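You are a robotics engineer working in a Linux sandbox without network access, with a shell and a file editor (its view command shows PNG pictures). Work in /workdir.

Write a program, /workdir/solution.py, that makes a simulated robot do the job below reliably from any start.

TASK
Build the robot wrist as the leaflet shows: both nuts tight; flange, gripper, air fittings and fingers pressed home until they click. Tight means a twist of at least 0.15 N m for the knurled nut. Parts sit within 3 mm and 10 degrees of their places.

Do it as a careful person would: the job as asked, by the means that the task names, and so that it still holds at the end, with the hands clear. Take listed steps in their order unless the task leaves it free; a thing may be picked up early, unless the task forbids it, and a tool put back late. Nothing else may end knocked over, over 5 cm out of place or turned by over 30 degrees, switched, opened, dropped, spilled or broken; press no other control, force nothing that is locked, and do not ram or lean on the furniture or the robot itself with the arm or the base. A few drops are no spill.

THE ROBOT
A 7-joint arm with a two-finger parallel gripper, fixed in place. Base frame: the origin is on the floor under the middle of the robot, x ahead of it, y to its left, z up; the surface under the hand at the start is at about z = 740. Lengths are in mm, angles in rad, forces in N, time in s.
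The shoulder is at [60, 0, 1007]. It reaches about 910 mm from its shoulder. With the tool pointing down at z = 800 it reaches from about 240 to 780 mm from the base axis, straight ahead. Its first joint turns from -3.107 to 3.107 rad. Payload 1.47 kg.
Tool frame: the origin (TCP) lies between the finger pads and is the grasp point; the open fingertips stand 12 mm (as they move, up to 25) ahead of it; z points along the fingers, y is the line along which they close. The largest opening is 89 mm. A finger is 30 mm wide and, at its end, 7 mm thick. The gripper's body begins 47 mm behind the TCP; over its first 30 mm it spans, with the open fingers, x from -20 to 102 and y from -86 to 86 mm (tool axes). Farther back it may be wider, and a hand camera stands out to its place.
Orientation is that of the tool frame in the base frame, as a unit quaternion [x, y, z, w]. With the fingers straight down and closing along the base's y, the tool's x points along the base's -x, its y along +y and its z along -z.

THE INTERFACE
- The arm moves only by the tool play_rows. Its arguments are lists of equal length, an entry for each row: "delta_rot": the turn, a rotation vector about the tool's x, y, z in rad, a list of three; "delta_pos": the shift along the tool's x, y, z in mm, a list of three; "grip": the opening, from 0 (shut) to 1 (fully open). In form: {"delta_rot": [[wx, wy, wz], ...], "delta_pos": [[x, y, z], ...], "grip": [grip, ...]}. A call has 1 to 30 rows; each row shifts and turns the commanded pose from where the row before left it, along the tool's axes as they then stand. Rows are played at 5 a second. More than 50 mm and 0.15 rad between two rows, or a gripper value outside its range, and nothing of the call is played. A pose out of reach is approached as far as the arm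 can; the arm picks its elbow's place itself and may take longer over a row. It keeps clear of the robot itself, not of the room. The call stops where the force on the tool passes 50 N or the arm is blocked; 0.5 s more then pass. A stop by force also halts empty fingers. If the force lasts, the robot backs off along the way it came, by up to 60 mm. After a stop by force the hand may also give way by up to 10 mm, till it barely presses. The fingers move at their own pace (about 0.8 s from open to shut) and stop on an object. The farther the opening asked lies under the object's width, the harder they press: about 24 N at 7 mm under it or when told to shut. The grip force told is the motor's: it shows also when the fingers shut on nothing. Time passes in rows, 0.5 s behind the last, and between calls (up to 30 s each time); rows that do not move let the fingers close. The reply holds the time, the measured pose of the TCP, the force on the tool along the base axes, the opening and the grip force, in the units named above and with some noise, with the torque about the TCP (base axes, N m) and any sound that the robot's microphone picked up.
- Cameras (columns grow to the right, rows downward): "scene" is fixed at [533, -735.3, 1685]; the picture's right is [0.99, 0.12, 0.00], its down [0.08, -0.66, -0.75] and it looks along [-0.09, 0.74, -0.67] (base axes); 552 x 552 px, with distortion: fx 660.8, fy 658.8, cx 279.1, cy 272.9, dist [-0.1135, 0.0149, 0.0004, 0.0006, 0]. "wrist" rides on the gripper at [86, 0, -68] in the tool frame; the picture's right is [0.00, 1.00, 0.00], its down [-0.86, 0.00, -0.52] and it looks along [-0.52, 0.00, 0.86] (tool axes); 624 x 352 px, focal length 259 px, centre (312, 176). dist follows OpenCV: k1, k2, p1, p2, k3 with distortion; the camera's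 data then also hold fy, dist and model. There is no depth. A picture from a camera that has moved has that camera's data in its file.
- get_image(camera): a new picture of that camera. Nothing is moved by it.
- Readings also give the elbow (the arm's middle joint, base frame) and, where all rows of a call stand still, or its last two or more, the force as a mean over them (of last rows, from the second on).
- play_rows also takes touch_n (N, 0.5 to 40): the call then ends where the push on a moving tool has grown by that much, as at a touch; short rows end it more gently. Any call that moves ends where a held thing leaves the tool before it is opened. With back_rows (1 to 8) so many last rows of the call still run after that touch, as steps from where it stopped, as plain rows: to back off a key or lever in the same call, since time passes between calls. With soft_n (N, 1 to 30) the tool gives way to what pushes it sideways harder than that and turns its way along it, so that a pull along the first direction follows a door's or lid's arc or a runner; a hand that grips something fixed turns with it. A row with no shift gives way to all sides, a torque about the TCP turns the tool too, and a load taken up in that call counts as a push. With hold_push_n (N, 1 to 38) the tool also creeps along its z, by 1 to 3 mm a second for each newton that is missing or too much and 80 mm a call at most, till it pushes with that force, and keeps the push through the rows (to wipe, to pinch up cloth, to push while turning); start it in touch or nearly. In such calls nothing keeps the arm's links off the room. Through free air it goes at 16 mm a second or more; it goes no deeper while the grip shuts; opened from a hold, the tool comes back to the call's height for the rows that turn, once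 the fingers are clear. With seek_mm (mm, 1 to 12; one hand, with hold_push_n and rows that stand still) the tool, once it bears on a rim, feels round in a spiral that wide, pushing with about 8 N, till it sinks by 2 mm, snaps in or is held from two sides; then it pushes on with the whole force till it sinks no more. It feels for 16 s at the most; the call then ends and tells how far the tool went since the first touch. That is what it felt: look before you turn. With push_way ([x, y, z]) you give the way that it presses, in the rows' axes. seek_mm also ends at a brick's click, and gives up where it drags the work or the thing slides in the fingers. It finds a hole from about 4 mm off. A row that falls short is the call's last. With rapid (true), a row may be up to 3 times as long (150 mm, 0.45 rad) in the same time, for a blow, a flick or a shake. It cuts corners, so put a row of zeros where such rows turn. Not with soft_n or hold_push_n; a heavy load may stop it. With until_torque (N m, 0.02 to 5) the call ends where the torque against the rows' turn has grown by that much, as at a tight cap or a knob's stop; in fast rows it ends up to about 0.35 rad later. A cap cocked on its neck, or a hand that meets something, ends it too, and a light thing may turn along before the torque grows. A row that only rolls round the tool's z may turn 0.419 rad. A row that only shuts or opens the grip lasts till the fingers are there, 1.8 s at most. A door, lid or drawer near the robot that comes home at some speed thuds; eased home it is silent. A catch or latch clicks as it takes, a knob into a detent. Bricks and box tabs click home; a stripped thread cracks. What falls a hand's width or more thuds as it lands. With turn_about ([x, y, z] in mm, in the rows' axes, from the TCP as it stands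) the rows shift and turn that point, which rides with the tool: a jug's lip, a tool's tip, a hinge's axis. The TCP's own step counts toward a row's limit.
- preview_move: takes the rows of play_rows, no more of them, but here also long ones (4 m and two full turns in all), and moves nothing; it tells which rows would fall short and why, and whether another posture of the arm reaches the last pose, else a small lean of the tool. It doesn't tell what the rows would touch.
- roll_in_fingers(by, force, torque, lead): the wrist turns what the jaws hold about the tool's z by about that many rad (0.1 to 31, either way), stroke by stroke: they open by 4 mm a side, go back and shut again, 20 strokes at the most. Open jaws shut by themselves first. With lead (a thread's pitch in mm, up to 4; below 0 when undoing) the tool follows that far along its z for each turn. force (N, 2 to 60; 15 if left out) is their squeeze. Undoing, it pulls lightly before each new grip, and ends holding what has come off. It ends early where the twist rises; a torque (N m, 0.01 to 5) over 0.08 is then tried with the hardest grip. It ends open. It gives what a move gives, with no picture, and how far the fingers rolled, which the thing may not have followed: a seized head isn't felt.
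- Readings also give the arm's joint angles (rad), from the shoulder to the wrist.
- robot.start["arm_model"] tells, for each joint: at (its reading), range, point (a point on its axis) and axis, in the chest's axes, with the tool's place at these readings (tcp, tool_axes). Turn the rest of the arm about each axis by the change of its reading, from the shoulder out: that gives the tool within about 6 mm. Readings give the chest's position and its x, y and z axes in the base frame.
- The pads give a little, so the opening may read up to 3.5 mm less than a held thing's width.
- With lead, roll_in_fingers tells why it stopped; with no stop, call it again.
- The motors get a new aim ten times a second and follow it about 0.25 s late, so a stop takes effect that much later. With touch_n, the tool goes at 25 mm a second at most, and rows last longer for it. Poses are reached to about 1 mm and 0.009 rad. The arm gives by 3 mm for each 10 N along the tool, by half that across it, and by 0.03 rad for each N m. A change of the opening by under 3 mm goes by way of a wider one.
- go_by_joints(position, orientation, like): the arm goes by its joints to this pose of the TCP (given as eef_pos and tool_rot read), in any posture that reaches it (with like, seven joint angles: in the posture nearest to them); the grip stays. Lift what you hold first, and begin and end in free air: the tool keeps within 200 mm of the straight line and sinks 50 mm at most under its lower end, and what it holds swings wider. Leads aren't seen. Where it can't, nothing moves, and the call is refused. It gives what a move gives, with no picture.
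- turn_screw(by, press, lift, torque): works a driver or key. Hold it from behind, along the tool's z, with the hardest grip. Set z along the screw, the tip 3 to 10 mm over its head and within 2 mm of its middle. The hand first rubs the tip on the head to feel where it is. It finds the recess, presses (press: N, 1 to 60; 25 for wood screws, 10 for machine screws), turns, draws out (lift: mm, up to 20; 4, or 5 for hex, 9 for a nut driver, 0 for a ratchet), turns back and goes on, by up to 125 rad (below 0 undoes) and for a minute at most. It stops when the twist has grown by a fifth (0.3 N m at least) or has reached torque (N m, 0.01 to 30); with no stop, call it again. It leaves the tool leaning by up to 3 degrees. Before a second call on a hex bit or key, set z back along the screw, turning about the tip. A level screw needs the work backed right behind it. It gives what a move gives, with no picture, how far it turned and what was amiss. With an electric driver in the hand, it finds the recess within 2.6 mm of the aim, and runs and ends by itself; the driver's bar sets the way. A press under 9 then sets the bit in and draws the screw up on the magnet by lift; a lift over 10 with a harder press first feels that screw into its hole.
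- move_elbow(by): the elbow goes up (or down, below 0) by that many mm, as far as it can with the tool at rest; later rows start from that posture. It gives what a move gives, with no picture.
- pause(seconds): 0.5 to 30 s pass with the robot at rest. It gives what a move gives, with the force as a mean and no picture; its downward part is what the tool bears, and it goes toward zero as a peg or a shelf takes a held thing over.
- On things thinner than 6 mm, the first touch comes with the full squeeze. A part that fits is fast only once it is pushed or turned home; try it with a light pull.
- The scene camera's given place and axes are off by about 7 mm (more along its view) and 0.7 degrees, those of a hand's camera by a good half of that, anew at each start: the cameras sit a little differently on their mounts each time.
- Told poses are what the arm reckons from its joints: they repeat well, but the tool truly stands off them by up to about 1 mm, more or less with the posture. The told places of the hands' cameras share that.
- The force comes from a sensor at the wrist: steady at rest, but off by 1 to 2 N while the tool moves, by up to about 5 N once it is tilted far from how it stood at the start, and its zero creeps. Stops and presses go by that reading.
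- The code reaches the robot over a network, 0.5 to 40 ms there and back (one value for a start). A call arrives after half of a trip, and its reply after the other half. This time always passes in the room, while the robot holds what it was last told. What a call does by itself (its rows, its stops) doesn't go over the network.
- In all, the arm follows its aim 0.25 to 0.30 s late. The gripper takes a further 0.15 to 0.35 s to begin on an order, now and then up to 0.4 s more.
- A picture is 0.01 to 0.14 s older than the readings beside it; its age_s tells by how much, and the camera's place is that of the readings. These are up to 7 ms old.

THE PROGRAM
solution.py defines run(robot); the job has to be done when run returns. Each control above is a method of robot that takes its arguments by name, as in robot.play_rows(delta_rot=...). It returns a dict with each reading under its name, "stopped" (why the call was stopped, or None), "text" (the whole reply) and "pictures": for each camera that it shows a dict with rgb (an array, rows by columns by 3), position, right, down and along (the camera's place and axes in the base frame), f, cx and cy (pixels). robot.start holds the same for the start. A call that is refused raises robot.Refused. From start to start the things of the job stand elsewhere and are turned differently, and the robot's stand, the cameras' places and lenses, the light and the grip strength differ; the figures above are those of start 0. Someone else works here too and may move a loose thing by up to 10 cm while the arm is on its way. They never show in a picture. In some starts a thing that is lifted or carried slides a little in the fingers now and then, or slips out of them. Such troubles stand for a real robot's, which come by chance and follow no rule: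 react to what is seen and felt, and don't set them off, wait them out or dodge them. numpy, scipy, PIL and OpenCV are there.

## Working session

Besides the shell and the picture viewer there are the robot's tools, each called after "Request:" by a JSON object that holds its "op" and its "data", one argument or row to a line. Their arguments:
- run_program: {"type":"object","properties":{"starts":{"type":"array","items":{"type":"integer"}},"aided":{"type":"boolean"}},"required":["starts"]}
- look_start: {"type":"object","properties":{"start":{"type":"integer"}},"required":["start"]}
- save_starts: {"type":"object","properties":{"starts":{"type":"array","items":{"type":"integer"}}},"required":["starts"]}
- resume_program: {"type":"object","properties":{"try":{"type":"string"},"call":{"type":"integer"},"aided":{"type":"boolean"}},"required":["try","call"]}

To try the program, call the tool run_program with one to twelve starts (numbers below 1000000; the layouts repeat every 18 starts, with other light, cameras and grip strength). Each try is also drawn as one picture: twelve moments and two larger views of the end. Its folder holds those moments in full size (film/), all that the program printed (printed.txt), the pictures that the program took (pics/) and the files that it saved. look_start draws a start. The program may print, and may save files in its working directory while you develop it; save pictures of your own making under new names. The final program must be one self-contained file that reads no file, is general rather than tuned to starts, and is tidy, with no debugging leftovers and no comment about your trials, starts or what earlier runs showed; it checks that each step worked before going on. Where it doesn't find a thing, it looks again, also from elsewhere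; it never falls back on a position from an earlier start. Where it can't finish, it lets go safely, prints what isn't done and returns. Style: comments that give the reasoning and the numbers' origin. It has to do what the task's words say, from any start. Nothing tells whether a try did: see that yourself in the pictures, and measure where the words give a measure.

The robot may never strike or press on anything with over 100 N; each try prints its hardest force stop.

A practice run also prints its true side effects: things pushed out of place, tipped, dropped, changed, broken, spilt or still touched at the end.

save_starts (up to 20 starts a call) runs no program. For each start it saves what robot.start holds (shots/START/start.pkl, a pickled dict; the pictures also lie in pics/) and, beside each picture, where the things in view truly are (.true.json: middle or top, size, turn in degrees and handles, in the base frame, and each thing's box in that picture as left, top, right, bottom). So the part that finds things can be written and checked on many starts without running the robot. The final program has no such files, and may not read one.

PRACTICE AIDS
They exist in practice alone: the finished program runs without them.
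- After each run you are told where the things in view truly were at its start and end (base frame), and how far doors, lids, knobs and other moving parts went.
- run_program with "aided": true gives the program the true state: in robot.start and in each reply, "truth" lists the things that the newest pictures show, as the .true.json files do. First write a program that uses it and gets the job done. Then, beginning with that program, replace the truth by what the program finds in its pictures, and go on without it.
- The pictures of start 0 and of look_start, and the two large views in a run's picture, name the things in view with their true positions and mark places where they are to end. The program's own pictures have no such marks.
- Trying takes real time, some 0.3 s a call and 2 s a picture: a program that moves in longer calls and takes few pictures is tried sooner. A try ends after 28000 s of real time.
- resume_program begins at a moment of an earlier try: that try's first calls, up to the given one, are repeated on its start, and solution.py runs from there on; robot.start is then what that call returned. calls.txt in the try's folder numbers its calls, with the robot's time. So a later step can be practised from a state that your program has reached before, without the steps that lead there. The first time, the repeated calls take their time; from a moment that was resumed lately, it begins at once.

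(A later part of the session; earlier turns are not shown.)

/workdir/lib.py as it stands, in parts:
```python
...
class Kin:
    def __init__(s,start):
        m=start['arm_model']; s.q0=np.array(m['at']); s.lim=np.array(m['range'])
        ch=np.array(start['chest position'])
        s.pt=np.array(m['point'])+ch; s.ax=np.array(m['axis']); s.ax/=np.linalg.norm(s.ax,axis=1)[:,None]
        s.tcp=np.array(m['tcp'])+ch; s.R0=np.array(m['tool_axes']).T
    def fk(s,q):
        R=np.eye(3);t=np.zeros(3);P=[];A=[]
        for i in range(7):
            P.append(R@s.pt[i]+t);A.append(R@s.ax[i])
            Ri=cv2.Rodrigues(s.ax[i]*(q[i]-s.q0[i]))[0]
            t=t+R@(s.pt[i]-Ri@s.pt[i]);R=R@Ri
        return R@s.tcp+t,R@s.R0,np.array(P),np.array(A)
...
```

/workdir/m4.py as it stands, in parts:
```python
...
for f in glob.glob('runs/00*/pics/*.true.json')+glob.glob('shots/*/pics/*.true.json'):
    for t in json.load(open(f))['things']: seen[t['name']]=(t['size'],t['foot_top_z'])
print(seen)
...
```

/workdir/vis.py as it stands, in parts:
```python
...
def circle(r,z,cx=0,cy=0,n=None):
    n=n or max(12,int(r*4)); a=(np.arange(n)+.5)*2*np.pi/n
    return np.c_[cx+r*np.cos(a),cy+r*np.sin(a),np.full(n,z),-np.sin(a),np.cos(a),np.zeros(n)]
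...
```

View /workdir/tmp/a.png

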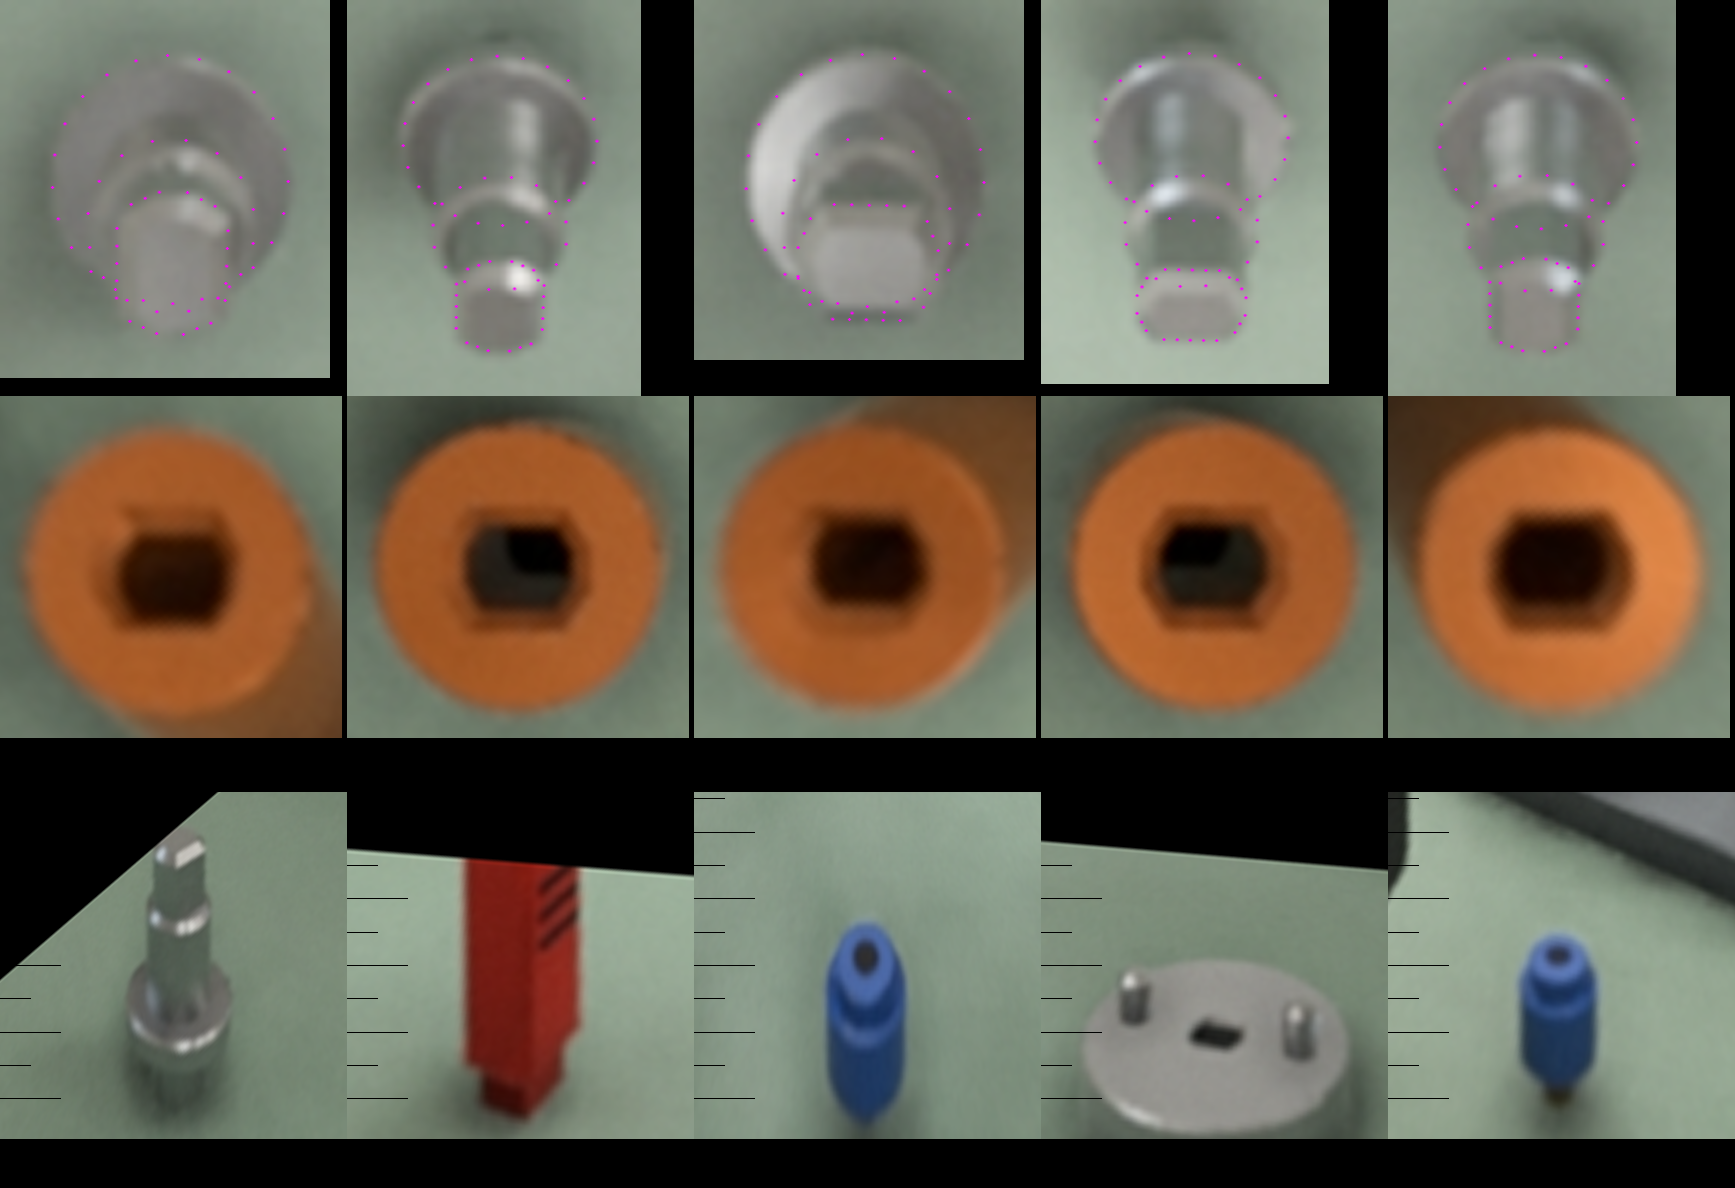

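```bash
cd /workdir && mkdir -p src && cat > src/10_base.py <<'EOF'
"""Builds the robot wrist of the leaflet.

The wrist camera surveys the table and is then calibrated on the wrist frame. Each part
in turn is looked at closely, gripped, checked in the hand, felt into its place and
checked there, by the height at which it stopped, by its click and by a new picture.

Lengths are in mm and angles in rad. Poses are 4 x 4 matrices in the base frame.
"""
from dataclasses import dataclass, field

import cv2
import numpy as np
from scipy.optimize import least_squares
from scipy.spatial.transform import Rotation

TABLE = 740.0  # height of the work surface, from the task
DEG = np.pi / 180


class Trouble(Exception):
    """A step did not go as planned. The text says what was seen or felt."""


# ---------------------------------------------------------------------------- geometry

def pose(x=0.0, y=0.0, z=0.0, yaw=0.0):
    c, s = np.cos(yaw), np.sin(yaw)
    return np.array([[c, -s, 0, x], [s, c, 0, y], [0, 0, 1, z], [0, 0, 0, 1.0]])


def turn(rotvec):
    T = np.eye(4)
    T[:3, :3] = cv2.Rodrigues(np.asarray(rotvec, float))[0]
    return T


def inv(T):
    out = np.eye(4)
    out[:3, :3] = T[:3, :3].T
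    out[:3, 3] = -T[:3, :3].T @ T[:3, 3]
    return out


def apply(T, points):
    return np.asarray(points, float) @ T[:3, :3].T + T[:3, 3]


def shifted(T, x=0.0, y=0.0, z=0.0):
    """The pose moved along the base's axes."""
    return pose(x, y, z) @ T


def yaw_of(T):
    return np.arctan2(T[1, 0], T[0, 0])


def tilt_of(T):
    return np.arccos(np.clip(abs(T[2, 2]), 0, 1))


def wrap(angle, period=2 * np.pi):
    return (angle + period / 2) % period - period / 2


def rotvec_of(T):
    return Rotation.from_matrix(T[:3, :3]).as_rotvec()


def apart(A, B):
    """Distance of two poses, seen from above."""
    return float(np.hypot(*(A[:2, 3] - B[:2, 3])))


def pointing_down(x, y, z, yaw, lean=0.0):
    """A tool pose: its x (the camera's side) along yaw, its fingers leaning that way."""
    return pose(x, y, z, yaw) @ np.diag([1.0, -1, -1, 1]) @ turn([0, lean, 0])


def disc(radius, x=0.0, y=0.0):
    a = np.arange(32) * np.pi / 16
    return np.c_[x + radius * np.cos(a), y + radius * np.sin(a)]


def slab(length, width, corner=0.0, x=0.0, y=0.0):
    """A rectangle with cut corners."""
    a, b, c = length / 2, width / 2, corner
    half = [(a, c - b), (a, b - c), (a - c, b), (c - a, b)] if c else [(a, -b), (a, b)]
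    return np.vstack([half, -np.array(half)]) + [x, y]


def key(radius, flat):
    """A round section with two flats, which face along y."""
    a = np.arcsin(flat / radius) * np.array([-1, -1 / 3, 1 / 3, 1])
    half = radius * np.c_[np.cos(a), np.sin(a)]
    return np.vstack([half, -half])


def along_loop(corners, step):
    """Evenly spaced samples of a closed polygon; a row is a point and its tangent."""
    sides = np.roll(corners, -1, 0) - corners
    lengths = np.linalg.norm(sides, axis=1) + 1e-9
    ends = np.cumsum(lengths)
    count = max(12, 2 * int(ends[-1] / step / 2))
    s = (np.arange(count) + 0.5) * ends[-1] / count
    i = np.searchsorted(ends, s)
    tangents = sides[i] / lengths[i, None]
    return np.c_[corners[i] + tangents * (s - ends[i] + lengths[i])[:, None], tangents]


def rim(outline, z, step=1.5):
    return along_loop(np.c_[outline, np.full(len(outline), z)], step)


def prism(outline, low, high):
    return np.vstack([np.c_[outline, np.full(len(outline), z)] for z in (low, high)])


EOF
cat > src/20_parts.py <<'EOF'
# --------------------------------------------------------------------------- the parts
# All sizes were measured on close pictures of the parts. A part's origin is the middle of
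# its underside, and its axes are those that it has in the finished wrist: x along the
# line of the two rods, y away from the board's socket.

@dataclass
class Kind:
    solids: list              # convex pieces: what it hides and what the hand must miss
    rims: list                # edges that are seen from above
    outline: int = None       # the solid whose silhouette is fitted as well
    turns: int = 0            # how often it repeats in a full turn; 0: it is round
    rests: float = 0.0        # height of its underside over the table, as laid out
    width: float = 0.0        # between the pads
    tips: float = 0.0         # height of the fingertips on it when gripped
    flats: tuple = ()         # the tool's yaws on it that meet flats; none: any yaw
    lead: float = 0.0         # how far over its seat it first meets the wrist
    clicks: bool = False
    height: float = field(init=False)

    def __post_init__(self):
        self.rims = np.vstack(self.rims)
        self.height = max(solid[:, 2].max() for solid in self.solids)


ROD = 46.0        # the rods stand this far from the frame's middle
ROD_TOP = 113.0
DECK = 18.0       # top of the frame's black plate, on which the stack is built
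SOCKET = -37.0    # y of the board's socket
SIDES = (1, -1)
ALONG, ACROSS = (0.0, np.pi), (np.pi / 2, -np.pi / 2)
PLATE = slab(114, 52, 10)

KINDS = {
    "frame": Kind(
        [prism(slab(160, 130, 6), 0, 9), prism(slab(118, 82, 8, y=-7), 9, DECK),
         prism(slab(50, 50), DECK, 28), prism(slab(47, 11, y=SOCKET), DECK, 29)]
        + [prism(disc(3, s * ROD), DECK, ROD_TOP) for s in SIDES],
        [rim(slab(160.3, 130.2, 6), 9, 4), rim(slab(118, 82, 8, y=-7), 17.7, 3),
         rim(slab(47.5, 11.4, y=SOCKET), 28.6, 2)], turns=1),
    "holder": Kind(
        [prism(slab(180, 100, 4), 0, 10)],
        [rim(slab(180.2, 100, 4), 10, 4)]
        + [rim(slab(8.6, 12.6, x=x, y=-30), 10) for x in (-62, -22)], turns=1),
    "stepper motor": Kind(
        [prism(slab(42, 42, 4), 0, 38), prism(disc(4), 38, 51), prism(slab(16, 7, y=24.5), 3, 12)],
        [rim(slab(42, 42, 4), 37.8, 2)]
        + [rim(disc(1.2, 15.5 * a, 15.5 * b), 38.5) for a in SIDES for b in SIDES],
        turns=1, width=42, tips=22, flats=ALONG, lead=10),
    "driver board": Kind(
        [prism(slab(36, 1.6), 0, 42), prism(slab(16, 6, y=-3.8), 13, 29)],
        [rim(slab(36, 1.6), 42)], outline=0,
        turns=1, rests=4, width=1.6, tips=32, flats=ALONG, lead=9),
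    "long spacer": Kind(
        [prism(disc(9), 0, 38)], [rim(disc(9), 37.8), rim(disc(3.2), 37.8)],
        width=18, tips=29, lead=ROD_TOP - DECK),
    "motor plate": Kind(
        [prism(PLATE, 0, 6)],
        [rim(PLATE, 6, 3), rim(disc(11.6), 6, 2)] + [rim(disc(3.4, s * ROD), 6) for s in SIDES],
        turns=2, rests=12, width=52, tips=-0.5, flats=ALONG, lead=ROD_TOP - 56),
    "shaft coupling": Kind(
        [prism(disc(10), 0, 24)], [rim(disc(10), 24), rim(key(4.6, 3.5), 23.3, 0.8)],
        turns=2, width=20, tips=12, lead=11),
    "output shaft": Kind(
        [prism(disc(8), 10, 15), prism(disc(5), 15, 29), prism(key(4, 3), 0, 38)],
        [rim(disc(8), 14.3), rim(key(4.05, 3), 37.3, 0.8)],
        turns=2, width=6, tips=29.8, flats=ALONG, lead=10),
    "short spacer": Kind(
        [prism(disc(8.9), 0.3, 23.7)], [rim(disc(3.2), 23.7)], outline=0,
        width=18, tips=12, lead=ROD_TOP - 62),
    "bearing plate": Kind(
        [prism(PLATE, 0, 7.7)],
        [rim(disc(13.1), 7.7, 3)] + [rim(disc(3.3, s * ROD), 7.7) for s in SIDES], outline=0,
        turns=2, rests=12, width=52, tips=-0.5, flats=ALONG, lead=ROD_TOP - 86),
    "ball bearing": Kind(
        [prism(disc(13), 0, 8)], [rim(disc(r), 8) for r in (13, 10.8, 7.2)],
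        rests=19, width=26, tips=3, lead=20),
    "knurled nut": Kind(
        [prism(disc(10.7), 0.3, 12.7)], [rim(disc(10.7), 12.7), rim(disc(3.1), 12.7)],
        width=22, tips=3, lead=ROD_TOP - 94),
    "tool flange": Kind(
        [prism(disc(20), 0, 10)] + [prism(disc(2.5, 13 * s), 10, 17) for s in SIDES],
        [rim(disc(20), 9.7, 2), rim(key(4.3, 3.3), 9.7, 1)]
        + [rim(disc(2.5, 13 * s), 16.2) for s in SIDES],
        turns=2, width=40, tips=2.5, lead=9, clicks=True),
    "gripper body": Kind(
        [prism(slab(56, 46, 5), 0.3, 29.5)],
        [rim(slab(7.9, 11.7, x=19 * s), 29.6) for s in SIDES]
        + [rim(disc(2.3, y=14 * s), 29.5) for s in SIDES], outline=0,
        turns=2, width=46, tips=12, flats=ALONG, lead=7, clicks=True),
    "air fitting": Kind(
        [prism(disc(6), 6, 16.5), prism(disc(4.7), 16.5, 21), prism(disc(2.3), 0, 6)],
        [rim(disc(1.7), 21.3), rim(disc(4.7), 20.3)], outline=0,
        width=12, tips=9, lead=6, clicks=True),
    "gripper finger": Kind(
        [prism(slab(12, 18, 1.3), 9, 40.5), prism(slab(8, 12), 0, 42)],
        [rim(slab(12, 17.6, 1.4), 40.3)], outline=0,
        turns=2, width=18, tips=26, flats=ALONG, lead=9, clicks=True),
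}

# The leaflet's order: each part with the place of its underside in the frame's axes.
STEPS = [
    ("stepper motor", 0, 0, DECK), ("driver board", 0, SOCKET, 20),
    ("long spacer", ROD, 0, DECK), ("long spacer", -ROD, 0, DECK),
    ("motor plate", 0, 0, 56), ("shaft coupling", 0, 0, 58), ("output shaft", 0, 0, 72),
    ("short spacer", ROD, 0, 62), ("short spacer", -ROD, 0, 62),
    ("bearing plate", 0, 0, 86), ("ball bearing", 0, 0, 89),
    ("knurled nut", ROD, 0, 94), ("knurled nut", -ROD, 0, 94),
    ("tool flange", 0, 0, 101), ("gripper body", 0, 0, 111),
    ("air fitting", 0, 14, 135), ("air fitting", 0, -14, 135),
    ("gripper finger", 19, 0, 132), ("gripper finger", -19, 0, 132),
]


@dataclass(eq=False)
class Thing:
    name: str
    pose: np.ndarray

    @property
    def kind(self):
        return KINDS[self.name]

    def solids(self):
        return [apply(self.pose, solid) for solid in self.kind.solids]


EOF
cat > src/30_arm.py <<'EOF'
# ----------------------------------------------------------------------------- the arm

OPEN = 89.0
SHOULDER = np.array([60.0, 0.0, 1007.0])
# From robot.start["arm_model"]: shoulder to elbow, elbow to wrist, and the wrist's place
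# beside the tool's axis and behind the TCP.
UPPER_ARM, FOREARM, WRIST_ASIDE, WRIST_BEHIND = 297.7, 351.2, 76.0, 247.0
ROLL_LIMIT = 2.9  # the last joint ends at 3.05


def tip_length(opening):
    """How far the fingertips stand ahead of the TCP: they swing on links 54 mm long."""
    return 25.25 - 54.3 + np.sqrt(54.3 ** 2 - ((opening - 19) / 2) ** 2)


def spare_reach(tool):
    """By how much the arm could still stretch in this pose; below 0 it is out of reach."""
    x, y, z = apply(inv(tool), SHOULDER)
    return UPPER_ARM + FOREARM - np.hypot(np.hypot(x, y) - WRIST_ASIDE, z + WRIST_BEHIND)


def bearing_of(T):
    return np.arctan2(T[1, 3] - SHOULDER[1], T[0, 3] - SHOULDER[0])


def roll_of(tool):
    """About the last joint's angle: 0 with the camera facing away from the robot."""
    return wrap(bearing_of(tool) - yaw_of(tool))


def within_reach(tool):
    """The pose, drawn in toward the robot till the elbow keeps a slight bend."""
    b = bearing_of(tool)
    while spare_reach(tool) < 4:
        tool = shifted(tool, -2 * np.cos(b), -2 * np.sin(b))
    return tool


def elbow_up(tool):
    """Joint angles near the pose with the whole arm in one upright plane.

    Left to itself the arm swings its elbow out and down, toward the things on the table.
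    """
    b = bearing_of(tool)
    out = np.array([np.cos(b), np.sin(b), 0])
    lean = np.arcsin(tool[:3, 2] @ out)
    wrist = (tool[:3, 3] - WRIST_BEHIND * tool[:3, 2] - SHOULDER
             - WRIST_ASIDE * (np.cos(lean) * out + [0, 0, np.sin(lean)]))
    d = min(np.linalg.norm(wrist), UPPER_ARM + FOREARM - 0.1)
    rise = np.arccos((UPPER_ARM ** 2 + d ** 2 - FOREARM ** 2) / (2 * UPPER_ARM * d))
    bend = np.arccos((d ** 2 - UPPER_ARM ** 2 - FOREARM ** 2) / (2 * UPPER_ARM * FOREARM))
    # The elbow's offsets turn the two links by 0.177 and 0.223 rad against their joints.
    q2 = np.arctan2(wrist @ out, wrist[2]) - rise - 0.177
    q4 = bend + 0.4
    return [b, q2, 0.0, q4, 0.0, np.pi - lean - q2 - q4, roll_of(tool)]


class Arm:
    """Moves the tool to absolute poses.

    Rows count from the commanded pose, not from the measured one, so that is kept here:
    aiming from the measured pose would add the last move's error to the next.
    """

    def __init__(self, robot):
        self.robot = robot
        self.read(robot.start)
        self.aim = self.tool.copy()
        self.grip = OPEN
        self.clicks = 0

    def read(self, reply):
        self.reply = reply
        self.tool = turn(Rotation.from_quat(reply["tool_rot"]).as_rotvec())
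        self.tool[:3, 3] = reply["eef_pos"]
        self.opening = reply["opening"]
        self.force = np.array(reply.get("mean force", reply["force"]), float)
        if "click" in str(reply.get("sound", "")):
            self.clicks += 1
        return reply["stopped"]

    def call(self, control, **arguments):
        """A control that moves the tool by itself; rows go on from where it ends."""
        stopped = self.read(getattr(self.robot, control)(**arguments))
        self.aim = self.tool.copy()
        return stopped

    def play(self, poses, **options):
        """Plays one row to each pose and returns why the arm stopped, if it did."""
        for first in range(0, len(poses), 30):
            path = [self.aim] + list(poses[first:first + 30])
            rows = [inv(a) @ b for a, b in zip(path, path[1:])]
            stopped = self.read(self.robot.play_rows(
                delta_rot=[rotvec_of(row).tolist() for row in rows],
                delta_pos=[row[:3, 3].tolist() for row in rows],
                grip=[self.grip / OPEN] * len(rows), **options))
            self.aim = path[-1].copy()
            if stopped and "row's line" in stopped:
                way = path[-1][:3, 3] - path[0][:3, 3]
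                way /= np.linalg.norm(way) + 1e-9
                self.aim[:3, 3] += way * (way @ (self.tool[:3, 3] - self.aim[:3, 3]))
            elif stopped or "hold_push_n" in options or "soft_n" in options:
                self.aim = self.tool.copy()
            if stopped:
                return stopped
        return None

    def line(self, start, end, step):
        shift, spin = end[:3, 3] - start[:3, 3], rotvec_of(inv(start) @ end)
        count = int(max(np.linalg.norm(shift) / step, np.linalg.norm(spin) / 0.12)) + 1
        return [shifted(start @ turn(spin * k / count), *(shift * k / count))
                for k in range(1, count + 1)]

    def move(self, *corners, step=30):
        """Straight through free air, by way of the corners."""
        path, start = [], self.aim
        for corner in corners:
            path += self.line(start, corner, step) + [corner]
            start = corner
        stopped = self.play(path)
        if stopped:
            raise Trouble("the arm met something: " + stopped)
        if np.linalg.norm(self.tool[:3, 3] - self.aim[:3, 3]) > 1.5:
            self.aim = self.tool.copy()
            self.play(self.line(self.aim, corners[-1], step) + [corners[-1]])
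            if np.linalg.norm(self.tool[:3, 3] - corners[-1][:3, 3]) > 2.5:
                self.aim = self.tool.copy()
                raise Trouble("the arm fell short of its aim")

    def feel(self, end, force, step=4):
        """Straight on till the push has grown by that force. True if it has."""
        return bool(self.play(self.line(self.aim, end, step) + [end], touch_n=force))

    def swing(self, tool):
        """A long move high over the table, ending with the elbow up."""
        try:
            stopped = self.call("go_by_joints", position=tool[:3, 3].tolist(),
                                orientation=Rotation.from_matrix(tool[:3, :3]).as_quat().tolist(),
                                like=[float(q) for q in elbow_up(tool)])
        except self.robot.Refused as why:
            raise Trouble(f"no way to a pose: {why}")
        if stopped:
            raise Trouble("the arm met something: " + stopped)
        self.aim = tool.copy()

    def fingers(self, opening):
        self.grip = float(np.clip(opening, 0, OPEN))
        self.play([self.aim])


EOF
cat > src/40_vision.py <<'EOF'
# ------------------------------------------------------------------------------ seeing

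class View:
    """A picture of the wrist camera, and the hand as it stood then."""

    def __init__(self, picture, arm, mount):
        self.rgb = np.asarray(picture["rgb"])
        self.focal = picture["f"]
        self.centre = np.array([picture["cx"], picture["cy"]], float)
        axes = np.array([picture["right"], picture["down"], picture["along"]], float).T
        self.told = turn(Rotation.from_matrix(axes).as_rotvec())
        self.told[:3, 3] = picture["position"]
        self.tool, self.opening = arm.tool.copy(), arm.opening
        self.remount(mount)
        # Brightness, greenness and warmth, all as logarithms so that shade changes little.
        # Bare metal can be as bright as the green table, so greenness counts threefold.
        r, g, b = cv2.split(np.log(cv2.GaussianBlur(self.rgb.astype(np.float32), (0, 0), 0.6) + 25))
        self.tones = cv2.merge([(r + g + b) / 3, 3 * (g - (r + b) / 2), r - b])

    def remount(self, mount):
        """Sets the camera's true pose from its shift and turn against the told one."""
        self.camera = self.told @ pose(*mount[:3]) @ turn(mount[3:])
        self.to_camera = inv(self.camera)

    def project(self, points):
        p = apply(self.to_camera, points)
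        return p[..., :2] / np.maximum(p[..., 2:], 1) * self.focal + self.centre

    def on_level(self, pixels, z):
        """The points at that height which the pixels show."""
        xy = (np.asarray(pixels, float) - self.centre) / self.focal
        rays = np.concatenate([xy, np.ones_like(xy[..., :1])], -1) @ self.camera[:3, :3].T
        eye = self.camera[:3, 3]
        return eye + rays * (z - eye[2]) / np.minimum(rays[..., 2:], -0.01)

    def paint(self, solids, grow=0):
        """A mask of the pixels that the convex solids cover."""
        mask = np.zeros(self.rgb.shape[:2], np.uint8)
        for solid in solids:
            hull = cv2.convexHull(np.clip(self.project(solid), -2000, 2000).astype(np.float32))
            cv2.fillConvexPoly(mask, np.round(hull * 16).astype(np.int32), 1, shift=4)
        return cv2.dilate(mask, np.ones((2 * grow + 1,) * 2, np.uint8)) if grow else mask

    def own_fingers(self):
        """The hand's fingers as solids: 7 mm thick at the end, wider toward their links."""
        tip, gap = tip_length(self.opening), self.opening / 2
        section = [(gap, tip), (gap + 8, tip), (gap + 19, tip - 45), (gap, tip - 62)]
        links = [(gap, tip - 44), (gap + 45, tip - 50), (gap + 45, -60), (gap - 5, -60)]
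        return [apply(self.tool, [(x, s * y, z) for x in (-15.5, 15.5) for y, z in piece])
                for s in SIDES for piece in (section, links)]

    def cover(self, solids=(), fingers=True):
        """A mask of what can't be seen: behind the solids and along the picture's border."""
        mask = self.paint(list(solids) + (self.own_fingers() if fingers else []), grow=3)
        mask[:3] = mask[-3:] = mask[:, :3] = mask[:, -3:] = 1
        return mask

    def normals(self, edges, T):
        """Where edge samples of a thing in pose T lie in the picture, and their normals."""
        at = self.project(apply(T, edges[:, :3]))
        way = self.project(apply(T, edges[:, :3] + 0.1 * edges[:, 3:])) - at
        way /= np.linalg.norm(way, axis=1, keepdims=True) + 1e-9
        return at, np.c_[way[:, 1], -way[:, 0]]

    def edges(self, kind, T):
        """The samples of a part's edges that this view can show."""
        if kind.outline is None:
            return kind.rims
        solid = kind.solids[kind.outline]
        order = cv2.convexHull(self.project(apply(T, solid)).astype(np.float32), returnPoints=False)
        silhouette = along_loop(solid[order[:, 0]], max(1.5, np.ptp(solid[:, 0]) / 40))
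        return np.vstack([kind.rims, silhouette])

    def nearest_edges(self, at, normals, reach):
        """Offset (px) and strength of the strongest step near each sample, along its normal."""
        steps = np.arange(-reach - 1, reach + 1.01, 0.5)
        across = at[:, None] + normals[:, None] * steps[:, None]
        sideways = np.c_[-normals[:, 1], normals[:, 0]][:, None]
        profile = sum(sample(self.tones, across + k * sideways) for k in (-1, 0, 1)) / 3
        slope = np.linalg.norm(profile[:, 2:] - profile[:, :-2], axis=2)
        steps = steps[1:-1]
        best = np.argmax((slope * np.exp(-0.5 * (steps / reach) ** 2))[:, 1:-1], 1) + 1
        a, b, c = (slope[np.arange(len(at)), best + k] for k in (-1, 0, 1))
        offset = steps[best] + 0.5 * np.clip(0.5 * (a - c) / np.minimum(a - 2 * b + c, -1e-6), -1, 1)
        # Grain alone gives slopes of up to about 0.03 a pixel; 0.1 is a plain edge.
        return offset, np.clip(b / 0.1, 0, 1) * (b > 0.03) * (np.abs(offset) < reach)

    def edge_field(self, blur):
        """The structure tensor, scaled so that every clear edge counts the same."""
        tones = cv2.GaussianBlur(self.tones, (0, 0), blur)
        gx, gy = (cv2.Sobel(tones, cv2.CV_32F, *d, scale=1 / 8) for d in ((1, 0), (0, 1)))
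        xx, xy, yy = (gx * gx).sum(2), (gx * gy).sum(2), (gy * gy).sum(2)
        return cv2.merge([xx, xy, yy]) / (xx + yy + (0.06 / blur) ** 2)[..., None]


def sample(image, pixels, how=cv2.INTER_CUBIC):
    pixels = np.asarray(pixels, np.float32)
    grid = pixels if pixels.ndim == 3 else pixels[None]
    values = cv2.remap(image, grid, None, how, borderMode=cv2.BORDER_REPLICATE)
    return values if pixels.ndim == 3 else values[0]


def search(view, kind, guess, radius, yaws, cover):
    """The pose near the guess whose edges best lie on edges of the picture."""
    depth = apply(view.to_camera, apply(guess, [0, 0, kind.height]))[2]
    step = max(1.8 * depth / view.focal, radius / 20)
    tensor = view.edge_field(max(1.0, 0.6 * step * view.focal / depth))
    tensor[cover > 0] = [0.15, 0, 0.15]  # what is hidden speaks neither for nor against
    ticks = np.arange(-np.ceil(radius / step), np.ceil(radius / step) + 1) * step
    shifts = np.array([(x, y, 0) for x in ticks for y in ticks if np.hypot(x, y) <= radius + step])
    best = (-1.0, guess)
    for yaw in yaws:
        T = guess @ pose(yaw=yaw)
        edges = view.edges(kind, T)
        edges = edges[::1 + len(edges) // 130]
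        nx, ny = view.normals(edges, T)[1].T
        pixels = view.project(apply(T, edges[:, :3]) + shifts[:, None])
        t = sample(tensor, pixels, cv2.INTER_LINEAR)
        scores = (t[..., 0] * nx * nx + 2 * t[..., 1] * nx * ny + t[..., 2] * ny * ny).mean(1)
        if scores.max() > best[0]:
            best = (scores.max(), shifted(T, *shifts[scores.argmax()]))
    return best[1]


def fit(views, covers, kind, place, spreads, reaches=(3, 2, 1.5)):
    """Fits a part's edges to the pictures, to a fraction of a pixel.

    place(x) gives the pose for the parameters x, which are expected near 0 within their
    spreads. Returns x and the share of the visible edge samples that lie on an edge.
    """
    x, share = np.zeros(len(spreads)), 0.0
    for reach in reaches:
        T, found, offsets = place(x), [], []
        for view, cover in zip(views, covers):
            edges = view.edges(kind, T)
            at, normals = view.normals(edges, T)
            seen = sample(cover, at, cv2.INTER_NEAREST) == 0
            if seen.any():
                offset, weight = view.nearest_edges(at[seen], normals[seen], reach)
                goal = at[seen] + normals[seen] * offset[:, None]
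                found.append((view, edges[seen, :3], goal, normals[seen] * weight[:, None]))
                offsets.append(np.where(weight > 0.4, np.abs(offset), 9))
        if sum(map(len, offsets)) < 12:
            return x, 0.0
        share = float(np.mean(np.concatenate(offsets) < 1.0))

        def misfit(x):
            T = place(x)
            return np.concatenate([((view.project(apply(T, points)) - goal) * normals).sum(1)
                                   for view, points, goal, normals in found] + [0.5 * x / spreads])

        x = least_squares(misfit, x, loss="cauchy", f_scale=max(0.35, reach / 4),
                          x_scale=spreads, max_nfev=10).x
    return x, share


def locate(view, kind, guess, radius, swing=0.0, hidden=(), rise=0.3):
    """Finds an upright part within radius and swing of a guess; gives its pose and share.

    rise is how uncertain its height is. Only a large part's size in the picture tells that.
    """
    cover = view.cover(hidden)
    start = guess
    if radius > 0:
        size = np.abs(kind.rims[:, :2]).max()
        count = int(np.ceil(swing / min(12 * DEG, 2.0 / size))) if kind.turns else 0
        start = search(view, kind, guess, radius, np.linspace(-swing, swing, 2 * count + 1)
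                       if count else [0.0], cover)
    spreads = np.array([3, 3, rise, 0.3 if kind.turns else 1e-4])
    x, share = fit([view], [cover], kind, lambda x: start @ pose(*x), spreads)
    return start @ pose(*x), share


def calibrate(views, frame):
    """The camera's true place on its mount, from pictures of the frame from all round.

    The task gives the mount's error as some 4 mm and 0.4 degrees. Returns the mount's
    six numbers, the frame's pose and the share of edge samples that agree.
    """
    kind, covers = KINDS["frame"], [view.cover() for view in views]

    def place(x):
        for view in views:
            view.remount(x[3:])
        return frame @ pose(x[0], x[1], 0, x[2])

    spreads = np.array([10, 10, 0.2] + [4] * 3 + [0.4 * DEG] * 3)
    x, share = fit(views, covers, kind, place, spreads, (10, 8, 6, 4, 3, 2, 1.5, 1.5))
    return x[3:], place(x), share


EOF
cat > src/60_plan.py <<'EOF'
# ---------------------------------------------------------------------- choosing a grip

def skin(solids):
    """Points on the solids' upper edges and sides: the hand comes from above."""
    points = [np.zeros((0, 3))]
    for solid in solids:
        low, high = np.split(solid, 2)
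        levels = np.arange(1, 0, -20 / max(20, np.linalg.norm(high[0] - low[0])))
        points += [along_loop(low + (high - low) * k, 5)[:, :3] for k in levels]
    return np.vstack(points)


def clearance(tool, openings, points):
    """The hand's least distance to the points and to the table, at each of the openings.

    The hand is a set of boxes that are open toward the arm: x from, x to, y from, y to
    (on both sides) and their front end. Sizes are the task's and those seen in pictures.
    """
    boxes = [(-20, 20, 0, 70, -47), (62, 104, 0, 24, -47), (-42, 42, 0, 45, -77),
             (20, 70, 0, 10, -80)]
    lowest = np.inf
    for opening in openings:
        tip, gap = tip_length(opening), opening / 2
        boxes += [(-15, 15, gap, gap + 9, tip), (-15, 15, gap, gap + 13, tip - 12),
                  (-16, 16, gap, gap + 20, tip - 30), (-20, 20, gap, 60 + 0.6 * gap, tip - 50)]
        lowest = min(lowest, apply(tool, [(-15, 0, tip), (15, 0, tip), (104, 0, -47)])[:, 2].min())
    p = apply(inv(tool), points)
    x, y, z = p[(np.hypot(p[:, 0], p[:, 1]) < 150) & (p[:, 2] < 60)].T[..., None]
    x0, x1, y0, y1, z1 = np.array(boxes).T
    out = np.array([np.maximum(x0 - x, x - x1), np.maximum(y0 - abs(y), abs(y) - y1), z - z1])
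    distance = np.linalg.norm(np.maximum(out, 0), axis=0) + np.minimum(out.max(0), 0)
    return distance.min(initial=50) if lowest > TABLE + 1.5 else -1.0


def grip_on(kind, yaw, lean):
    """The tool's pose in a part's axes.

    A leaning finger dips with one corner, so the part is then taken nearer to that corner.
    """
    toward_corner = np.clip(lean / (30 * DEG), -1, 1) * 8 if kind.rests == 0 else 0.0
    return pointing_down(0, 0, kind.tips, yaw, lean) @ pose(toward_corner, 0, -tip_length(kind.width))


def awkwardness(tool, headroom, openings, points):
    """The cost of working in this pose and up to headroom over it; infinite if it can't be."""
    if abs(roll_of(tool)) > ROLL_LIMIT or min(spare_reach(shifted(tool, z=h))
                                              for h in (0, headroom)) < 3:
        return np.inf
    room = clearance(tool, openings, points)
    if room < 0.5:
        return np.inf
    return 40 / (1 + min(room, 20)) + 0.3 * roll_of(tool) ** 2


GAPE = 16.0    # how much wider than a part the fingers come down around it
LET_GO = 6.0   # and how much they open to leave it


def best_landing(kind, grip, seat, points, upright=False):
    """The cheapest of the tool poses that bring a held part to its seat, with its cost."""
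    count = kind.turns or 24
    tools = [seat @ pose(yaw=2 * np.pi * k / count) @ grip for k in range(count)]
    costs = [awkwardness(tool, kind.lead + 6, (kind.width, kind.width + LET_GO), points)
             for tool in tools]
    return min(costs), tools[int(np.argmin(costs))]


def best_grip(thing, points, seat=None, seat_points=None, most_lean=40 * DEG):
    """The grip that leaves most room where the thing stands and, if given, at its seat.

    The hand leans only as far as the arm's reach makes it. None if there is no such grip.
    """
    kind = thing.kind
    yaws = kind.flats or np.arange(24) * np.pi / 12 + bearing_of(thing.pose) - yaw_of(thing.pose)
    best = (np.inf, None)
    for size in np.arange(0, most_lean + 1e-6, 4 * DEG):
        if best[0] < size / DEG:
            break
        for lean in {size, -size}:
            round_cost = None
            for yaw in yaws:
                grip = grip_on(kind, yaw, lean)
                cost = size / DEG + awkwardness(thing.pose @ grip, 30,
                                                (kind.width, kind.width + GAPE), points)
                if seat is not None and cost < best[0]:
                    if kind.turns or round_cost is None:
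                        round_cost = best_landing(kind, grip, seat, seat_points)[0]
                    cost += round_cost
                if cost < best[0]:
                    best = (cost, grip)
    return best[1]


EOF
python3 - <<'EOF'
import glob
src=''.join(open(f).read() for f in sorted(glob.glob('/workdir/src/[1-6]*.py')))
exec(src)
import sys; sys.path.insert(0,'/workdir')
import lib,pickle
k=lib.Kin(pickle.load(open('/workdir/shots/0/start.pkl','rb')))
for T in (pointing_down(500,200,900,1),pointing_down(800,100,800,0.1,0.5),pointing_down(300,200,800,-1),pointing_down(700,100,800,2.9,-0.2)):
    q=elbow_up(T); print(np.round(q,2),k.fk(q)[0],T[:3,3],k.fk(q)[1][:,2],T[:3,2],spare_reach(T))
g=grip_on(KINDS['knurled nut'],0,30*DEG); print(apply(g,[(-15,0,25.2),(15,0,25.2)]))
EOF
```

```text
[ 0.43  0.12  0.    2.1   0.    0.92 -0.57] [499.82 200.05 900.11] [500. 200. 900.] [ 0.  0. -1.] [ 0.  0. -1.] 218.1900274192098
[0.13 0.87 0.   1.45 0.   0.32 0.03] [799.66 100.06 800.07] [800. 100. 800.] [ 0.47  0.06 -0.88] [ 0.48  0.05 -0.88] 86.59016035583511
[ 0.69 -0.18  0.    2.8   0.    0.52  1.69] [299.86 200.01 800.17] [300. 200. 800.] [ 0.  0. -1.] [ 0.  0. -1.] 409.1299393783962
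[ 0.15  0.67  0.    1.64  0.    0.64 -2.75] [700.06 100.04 799.39] [700. 100. 800.] [ 0.18  0.03 -0.98] [ 0.19 -0.05 -0.98] 120.41419181292338
[[-6.08  0.   -0.47]
 [19.9   0.   14.53]]
```

```bash
cd /workdir && python3 - <<'EOF'
import re
s=open('src/60_plan.py').read()
a=s.index('    toward_corner =');b=s.index('def awkwardness')
s=s[:a]+'''    toward_corner = np.clip(lean / (30 * DEG), -1, 1) * 9 if kind.rests == 0 else 0.0
    dip = (15 - abs(toward_corner)) * abs(np.sin(lean))
    tips = max(kind.tips, 2 + dip - kind.rests)
    return pointing_down(0, 0, tips, yaw, lean) @ pose(toward_corner, 0, -tip_length(kind.width))


'''+s[b:]
open('src/60_plan.py','w').write(s)
EOF
cat > src/70_job.py <<'EOF'
# ----------------------------------------------------------------------------- the job

class Job:
    def __init__(self, robot):
        self.arm = Arm(robot)
        self.mount = np.zeros(6)
        self.frame = self.holder = None
        self.leaflet = np.zeros((0, 3))  # points on it
        self.loose = []                  # parts still to be fitted
        self.built = []                  # fitted parts, posed in the frame's axes
        self.held = self.grip = None     # the part in the hand, and the tool in its axes

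    # -- what is where

    def look(self):
        picture = self.arm.robot.get_image(camera="wrist")["pictures"]["wrist"]
        return View(picture, self.arm, self.mount)

    def stack(self):
        return [Thing(part.name, self.frame.pose @ part.pose) for part in self.built]

    def solids(self, things):
        return [solid for thing in things if thing for solid in thing.solids()]

    def obstacles(self, but=None):
        things = [self.frame, self.holder] + self.stack() + self.loose
        return np.vstack([skin(self.solids(t for t in things if t is not but)), self.leaflet])

    def in_hand(self):
        return self.held and Thing(self.held.name, self.arm.tool @ inv(self.grip))

    # -- getting about

    def aloft(self, tool):
        """The pose raised till fingers and load pass 15 mm over the wrist as it stands."""
        top = max([TABLE + ROD_TOP] + [s[:, 2].max() for s in self.solids(self.stack())])
        lowest = apply(tool, [(-15, 0, 25), (15, 0, 25)])[:, 2].min()
        if self.held:
            lowest = min(lowest, (tool @ inv(self.grip))[2, 3])
        return within_reach(shifted(tool, z=max(0, top + 15 - lowest)))

    def drawn_in(self, tool):
        """The pose drawn in so far that the hand can swing and roll before the leaflet."""
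        high = self.leaflet[self.leaflet[:, 2] > tool[2, 3] - 60]
        limit = np.hypot(*(high[:, :2] - SHOULDER[:2]).T).min(initial=2000) - 110
        excess, b = max(0, np.hypot(*(tool[:2, 3] - SHOULDER[:2])) - limit), bearing_of(tool)
        return shifted(tool, -excess * np.cos(b), -excess * np.sin(b))

    def travel(self, tool):
        """Up, over and down to the pose."""
        arm = self.arm
        up, over = self.aloft(arm.aim), self.aloft(tool)
        straight_up = within_reach(shifted(arm.aim, z=min(60, up[2, 3] - arm.aim[2, 3])))
        arm.move(straight_up, up, self.drawn_in(up))
        arm.swing(self.drawn_in(over))
        arm.move(over, within_reach(shifted(tool, z=min(40, over[2, 3] - tool[2, 3]))), tool)

    def vantage(self, thing, yaw, lean=0.0, ahead=None, gap=25.0):
        """A free tool pose from which the camera looks almost straight down on a thing."""
        kind = thing.kind
        if ahead is None:
            ahead = 14 + max(np.abs(solid[:, 0]).max() for solid in kind.solids)
        x, y, z = apply(thing.pose, [0, 0, kind.height])
        tool = pointing_down(x, y, z + gap + 13 + 15 * abs(np.sin(lean)), yaw, lean)
        out = np.array([np.cos(yaw), np.sin(yaw)])
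        eye = apply(tool, [86, 0, -68])
        tool[:2, 3] += [x, y] + out * (ahead - (eye[2] - z) * np.sin(lean)) - eye[:2]
        points = self.obstacles()
        while clearance(within_reach(tool), [OPEN], points) < 12 and tool[2, 3] < 1050:
            tool = shifted(tool, z=10)
        return within_reach(tool)

    # -- the frame

    def calibrate(self):
        views, b = [], bearing_of(self.frame.pose)
        x, y = self.frame.pose[:2, 3]
        for roll in np.radians([135, 45, -45, -135]):
            self.travel(within_reach(pointing_down(x, y, TABLE + ROD_TOP + 40, b - roll)))
            views.append(self.look())
        guess, _ = locate(views[0], self.frame.kind, self.frame.pose, 15, 8 * DEG)
        self.mount, self.frame.pose, share = calibrate(views, guess)
        log("mount", self.mount[:3], self.mount[3:] / DEG, "frame", self.frame.pose, share)

    def refind_frame(self, view):
        hidden = self.solids(self.stack() + [self.in_hand()])
        found, share = locate(view, self.frame.kind, self.frame.pose, 0, hidden=hidden, rise=1.0)
        log("   frame", inv(self.frame.pose) @ found, share)
        if share > 0.5:
            self.frame.pose = found

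    # -- picking

    def inspect(self, thing, tool):
        kind = thing.kind
        lean = np.arcsin(tool[2, 0])
        self.travel(self.vantage(thing, yaw_of(tool), lean))
        view = self.look()
        swing = 25 * DEG
        found, share = locate(view, kind, thing.pose, 12, swing)
        log("   seen", inv(thing.pose) @ found, share)
        show(view, kind, found)
        if share < 0.55:
            raise Trouble(f"the {thing.name} is not where it was")
        thing.pose = found

    def pick(self, thing, seat):
        arm, kind = self.arm, thing.kind
        points = self.obstacles(but=thing)
        grip = best_grip(thing, points, seat, points)
        if grip is None:
            raise Trouble(f"no room to grip the {thing.name}")
        arm.grip = OPEN
        self.inspect(thing, thing.pose @ grip)
        tool = thing.pose @ grip
        arm.grip = kind.width + GAPE
        above = shifted(tool, z=kind.height - kind.tips + 6)
        arm.move(within_reach(shifted(above, z=max(0, arm.aim[2, 3] - above[2, 3]))), above)
        if arm.feel(tool, 4):
            raise Trouble(f"the fingers met something on their way down to the {thing.name}")
        arm.fingers(0)
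        log("   gripped", arm.opening, arm.reply["grasp_force"], arm.force, inv(tool) @ arm.tool)
        if not kind.width - 4 < arm.opening < kind.width + 1.5:
            raise Trouble(f"the fingers shut to {arm.opening} mm on the {thing.name}")
        # The pads have centred the part and turned it parallel to themselves.
        part = inv(arm.tool) @ thing.pose
        part[1, 3] = 0
        self.held, self.grip = thing, inv(part)
        self.loose.remove(thing)

    def check_hold(self, view):
        kind, part = self.held.kind, inv(self.grip)

        def place(x):
            return view.tool @ pose(*x[:3]) @ part

        x, share = fit([view], [view.cover(fingers=False)], kind, place, np.array([1, .5, .1]))
        log("   in hand", x, share, self.arm.opening)
        show(view, kind, place(x))

    # -- fitting

    def put(self, place):
        arm, kind = self.arm, self.held.kind
        seat = self.frame.pose @ place
        cost, tool = best_landing(kind, self.grip, seat, self.obstacles())
        log("   landing", cost, roll_of(tool) / DEG, clearance(tool, (kind.width, kind.width + LET_GO), self.obstacles()))
        on_frame = inv(self.frame.pose) @ tool
        self.travel(self.aloft(tool @ pose(0, 70, 0)))
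        view = self.look()
        self.refind_frame(view)
        self.check_hold(view)
        tool = self.frame.pose @ on_frame
        arm.move(self.aloft(tool), shifted(tool, z=kind.lead + 5))
        self.insert(tool)
        arm.fingers(kind.width + LET_GO)
        self.built.append(Thing(self.held.name, place))
        self.held = None
        arm.move(self.aloft(arm.aim))

    def insert(self, tool):
        arm, kind = self.arm, self.held.kind
        for attempt in range(3):
            touched = arm.feel(shifted(tool, z=-4), 5)
            log("   touch", touched, arm.tool[:3, 3] - tool[:3, 3], arm.force, arm.reply.get("sound"))
            if arm.tool[2, 3] - tool[2, 3] < 2 and not kind.clicks:
                return
            arm.play([arm.aim] * 5, hold_push_n=25 if kind.clicks else 10, seek_mm=3)
            log("   seek", arm.tool[:3, 3] - tool[:3, 3], arm.force, extra(arm.reply))
            if arm.tool[2, 3] - tool[2, 3] < 2:
                return

    def check_fitted(self):
        part = self.stack()[-1]
        self.arm.grip = OPEN
        self.arm.move(self.aloft(self.arm.aim @ pose(-25, 0, 0)))
        view = self.look()
        self.refind_frame(view)
        part = self.stack()[-1]
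        found, share = locate(view, part.kind, part.pose, 3, 10 * DEG)
        log("   fitted", inv(part.pose) @ found, share)
        show(view, part.kind, found)

    def step(self, name, x, y, z):
        place = pose(x, y, z)
        thing = next(t for t in self.loose if t.name == name)
        self.pick(thing, self.frame.pose @ place)
        self.put(place)
        self.check_fitted()


EOF
cat > dev_tail.py <<'EOF'

# ===== development tail =====
import pickle as _pk, os as _os
np.set_printoptions(precision=2,suppress=True,linewidth=200)
def _fmt(a):
    if isinstance(a,np.ndarray) and a.shape==(4,4):
        return '<%.2f %.2f %.2f | %.1f %.1f %.1f>'%(*a[:3,3],*(rotvec_of(a)/DEG))
    if isinstance(a,(float,np.floating)): return '%.2f'%a
    return str(a)
def log(*a): print(*[_fmt(x) for x in a],flush=True)
_STD={'stopped','text','t','eef_pos','tool_rot','force','ft_torque','opening','grasp_force','joint angles','elbow','chest position','chest axes','truth','pictures',"joints allow a turn about the tool's z of",'mean force'}
def extra(r): return {k:v for k,v in r.items() if k not in _STD or (k=='stopped' and v)}
_shown=[]
def show(view,kind,T):
    uv=view.project(apply(T,view.edges(kind,T)[:,:3])); c=(uv.min(0)+uv.max(0))/2; r=np.ptp(uv,axis=0).max()/2+14; s=110/r
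    im=cv2.warpAffine(view.rgb[:,:,::-1],np.array([[s,0,110-s*c[0]],[0,s,110-s*c[1]]]),(220,220),flags=cv2.INTER_CUBIC)
    im=(255*(im/255.)**.7).astype(np.uint8)
    for q in ((uv-c)*s+110)[::2]: cv2.circle(im,(int(q[0]*16),int(q[1]*16)),12,(255,0,255),-1,cv2.LINE_AA,4)
    _shown.append(im); ims=_shown+[im*0]*(-len(_shown)%9)
    cv2.imwrite('shown.png',np.vstack([np.hstack(ims[i:i+9]) for i in range(0,len(ims),9)]))
class _Robot:
    def __init__(s,robot,n=0): s.r=robot; s.n=n; s.Refused=robot.Refused; s.start=robot.start; s.truth={}
    def __getattr__(s,name):
        def f(**k):
            s.n+=1; d=getattr(s.r,name)(**k)
            if 'truth' in d: s.last_truth=d['truth']
            if d.get('sound'): log('      [sound %d]'%s.n,d['sound'])
            return d
        return f
def _save(job,k):
    r=job.arm.robot
    th=lambda t: t and (t.name,t.pose)
    _pk.dump(dict(n=r.n,k=k,mount=job.mount,frame=th(job.frame),holder=th(job.holder),leaflet=job.leaflet,loose=[th(t) for t in job.loose],built=[th(t) for t in job.built],aim=job.arm.aim,tool=job.arm.tool,grip=job.arm.grip,reply={a:b for a,b in job.arm.reply.items() if a!='pictures'}),open('state%02d.pkl'%k,'wb'))
def _load(robot,path):
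    s=_pk.load(open(path,'rb')); th=lambda t: t and Thing(*t)
    r=_Robot(robot,s['n']); r.start=s['reply']; job=Job(r)
    job.mount=s['mount'];job.frame=th(s['frame']);job.holder=th(s['holder']);job.leaflet=s['leaflet'];job.loose=[th(t) for t in s['loose']];job.built=[th(t) for t in s['built']]
    job.arm.aim=s['aim'];job.arm.grip=s['grip']
    return job,s['k']
def _from_truth(t):
    T=pose(*t['centre'][:2],t['foot_top_z'][0],t['yaw']*DEG)
    if t['name']=='stepper motor': T=T@pose(0,-3.5)
    if t['name']=='driver board': T=T@pose(0,3)
    return Thing(t['name'],T)
def run(robot):
    if 'arm_model' not in robot.start or RESUME:
        job,k0=_load(robot,RESUME)
    else:
        job=Job(_Robot(robot)); k0=0
        T=[_from_truth(t) for t in robot.start['truth']]
        job.frame=Thing('frame',T[0].pose); job.loose=T[1:16]
        job.loose+=[Thing('gripper finger',pose(281,322,740,-129*DEG)),Thing('gripper finger',pose(550,432,740,172*DEG)),Thing('air fitting',pose(121,608,740)),Thing('air fitting',pose(394,563,740))]
        job.holder=Thing('holder',pose(308,508,740,-45*DEG))
        A=np.array([478.5,568.6,740]);u=np.array([.78,-.625,0]);v=np.array([.625*.47,.78*.47,.883])
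        job.leaflet=np.array([A+u*a+v*b for a in range(0,421,10) for b in range(0,301,10)])
        job.calibrate()
    for k in range(k0,min(len(STEPS),LAST+1)):
        _save(job,k); log('STEP',k,STEPS[k][0],'call',job.arm.robot.n)
        try: job.step(*STEPS[k])
        except Trouble as e:
            log('TROUBLE',e)
            if 'not where' in str(e):
                t=[t for t in job.arm.robot.last_truth if t['name']==STEPS[k][0]][0]
                next(x for x in job.loose if x.name==t['name']).pose=_from_truth(t).pose
                job.step(*STEPS[k])
            else: break
        log('   truth',[(inv(job.frame.pose)@_from_truth(t).pose)[:3,3].round(1).tolist()+[round(wrap(t['yaw']-yaw_of(job.frame.pose)/DEG,360)),t['tilt']] for t in job.arm.robot.last_truth if t['name']==STEPS[k][0] and np.hypot(*(t['centre'][:2]-job.frame.pose[:2,3]))<80])
    _save(job,k+1)
EOF
cat > mk.sh <<'EOF'
#!/bin/bash
# mk.sh LAST [state file]
cd /workdir; cat src/*.py dev_tail.py > solution.py
echo "LAST=${1:-99}" >> solution.py
if [ -n "$2" ]; then echo "RESUME='/workdir/$2'" >> solution.py; python3 -c "import pickle;print('call',pickle.load(open('$2','rb'))['n'])"; else echo "RESUME=None" >> solution.py; fi
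python3 -m py_compile solution.py
EOF
chmod +x mk.sh; ./mk.sh 10
```

```text
(no output)
```

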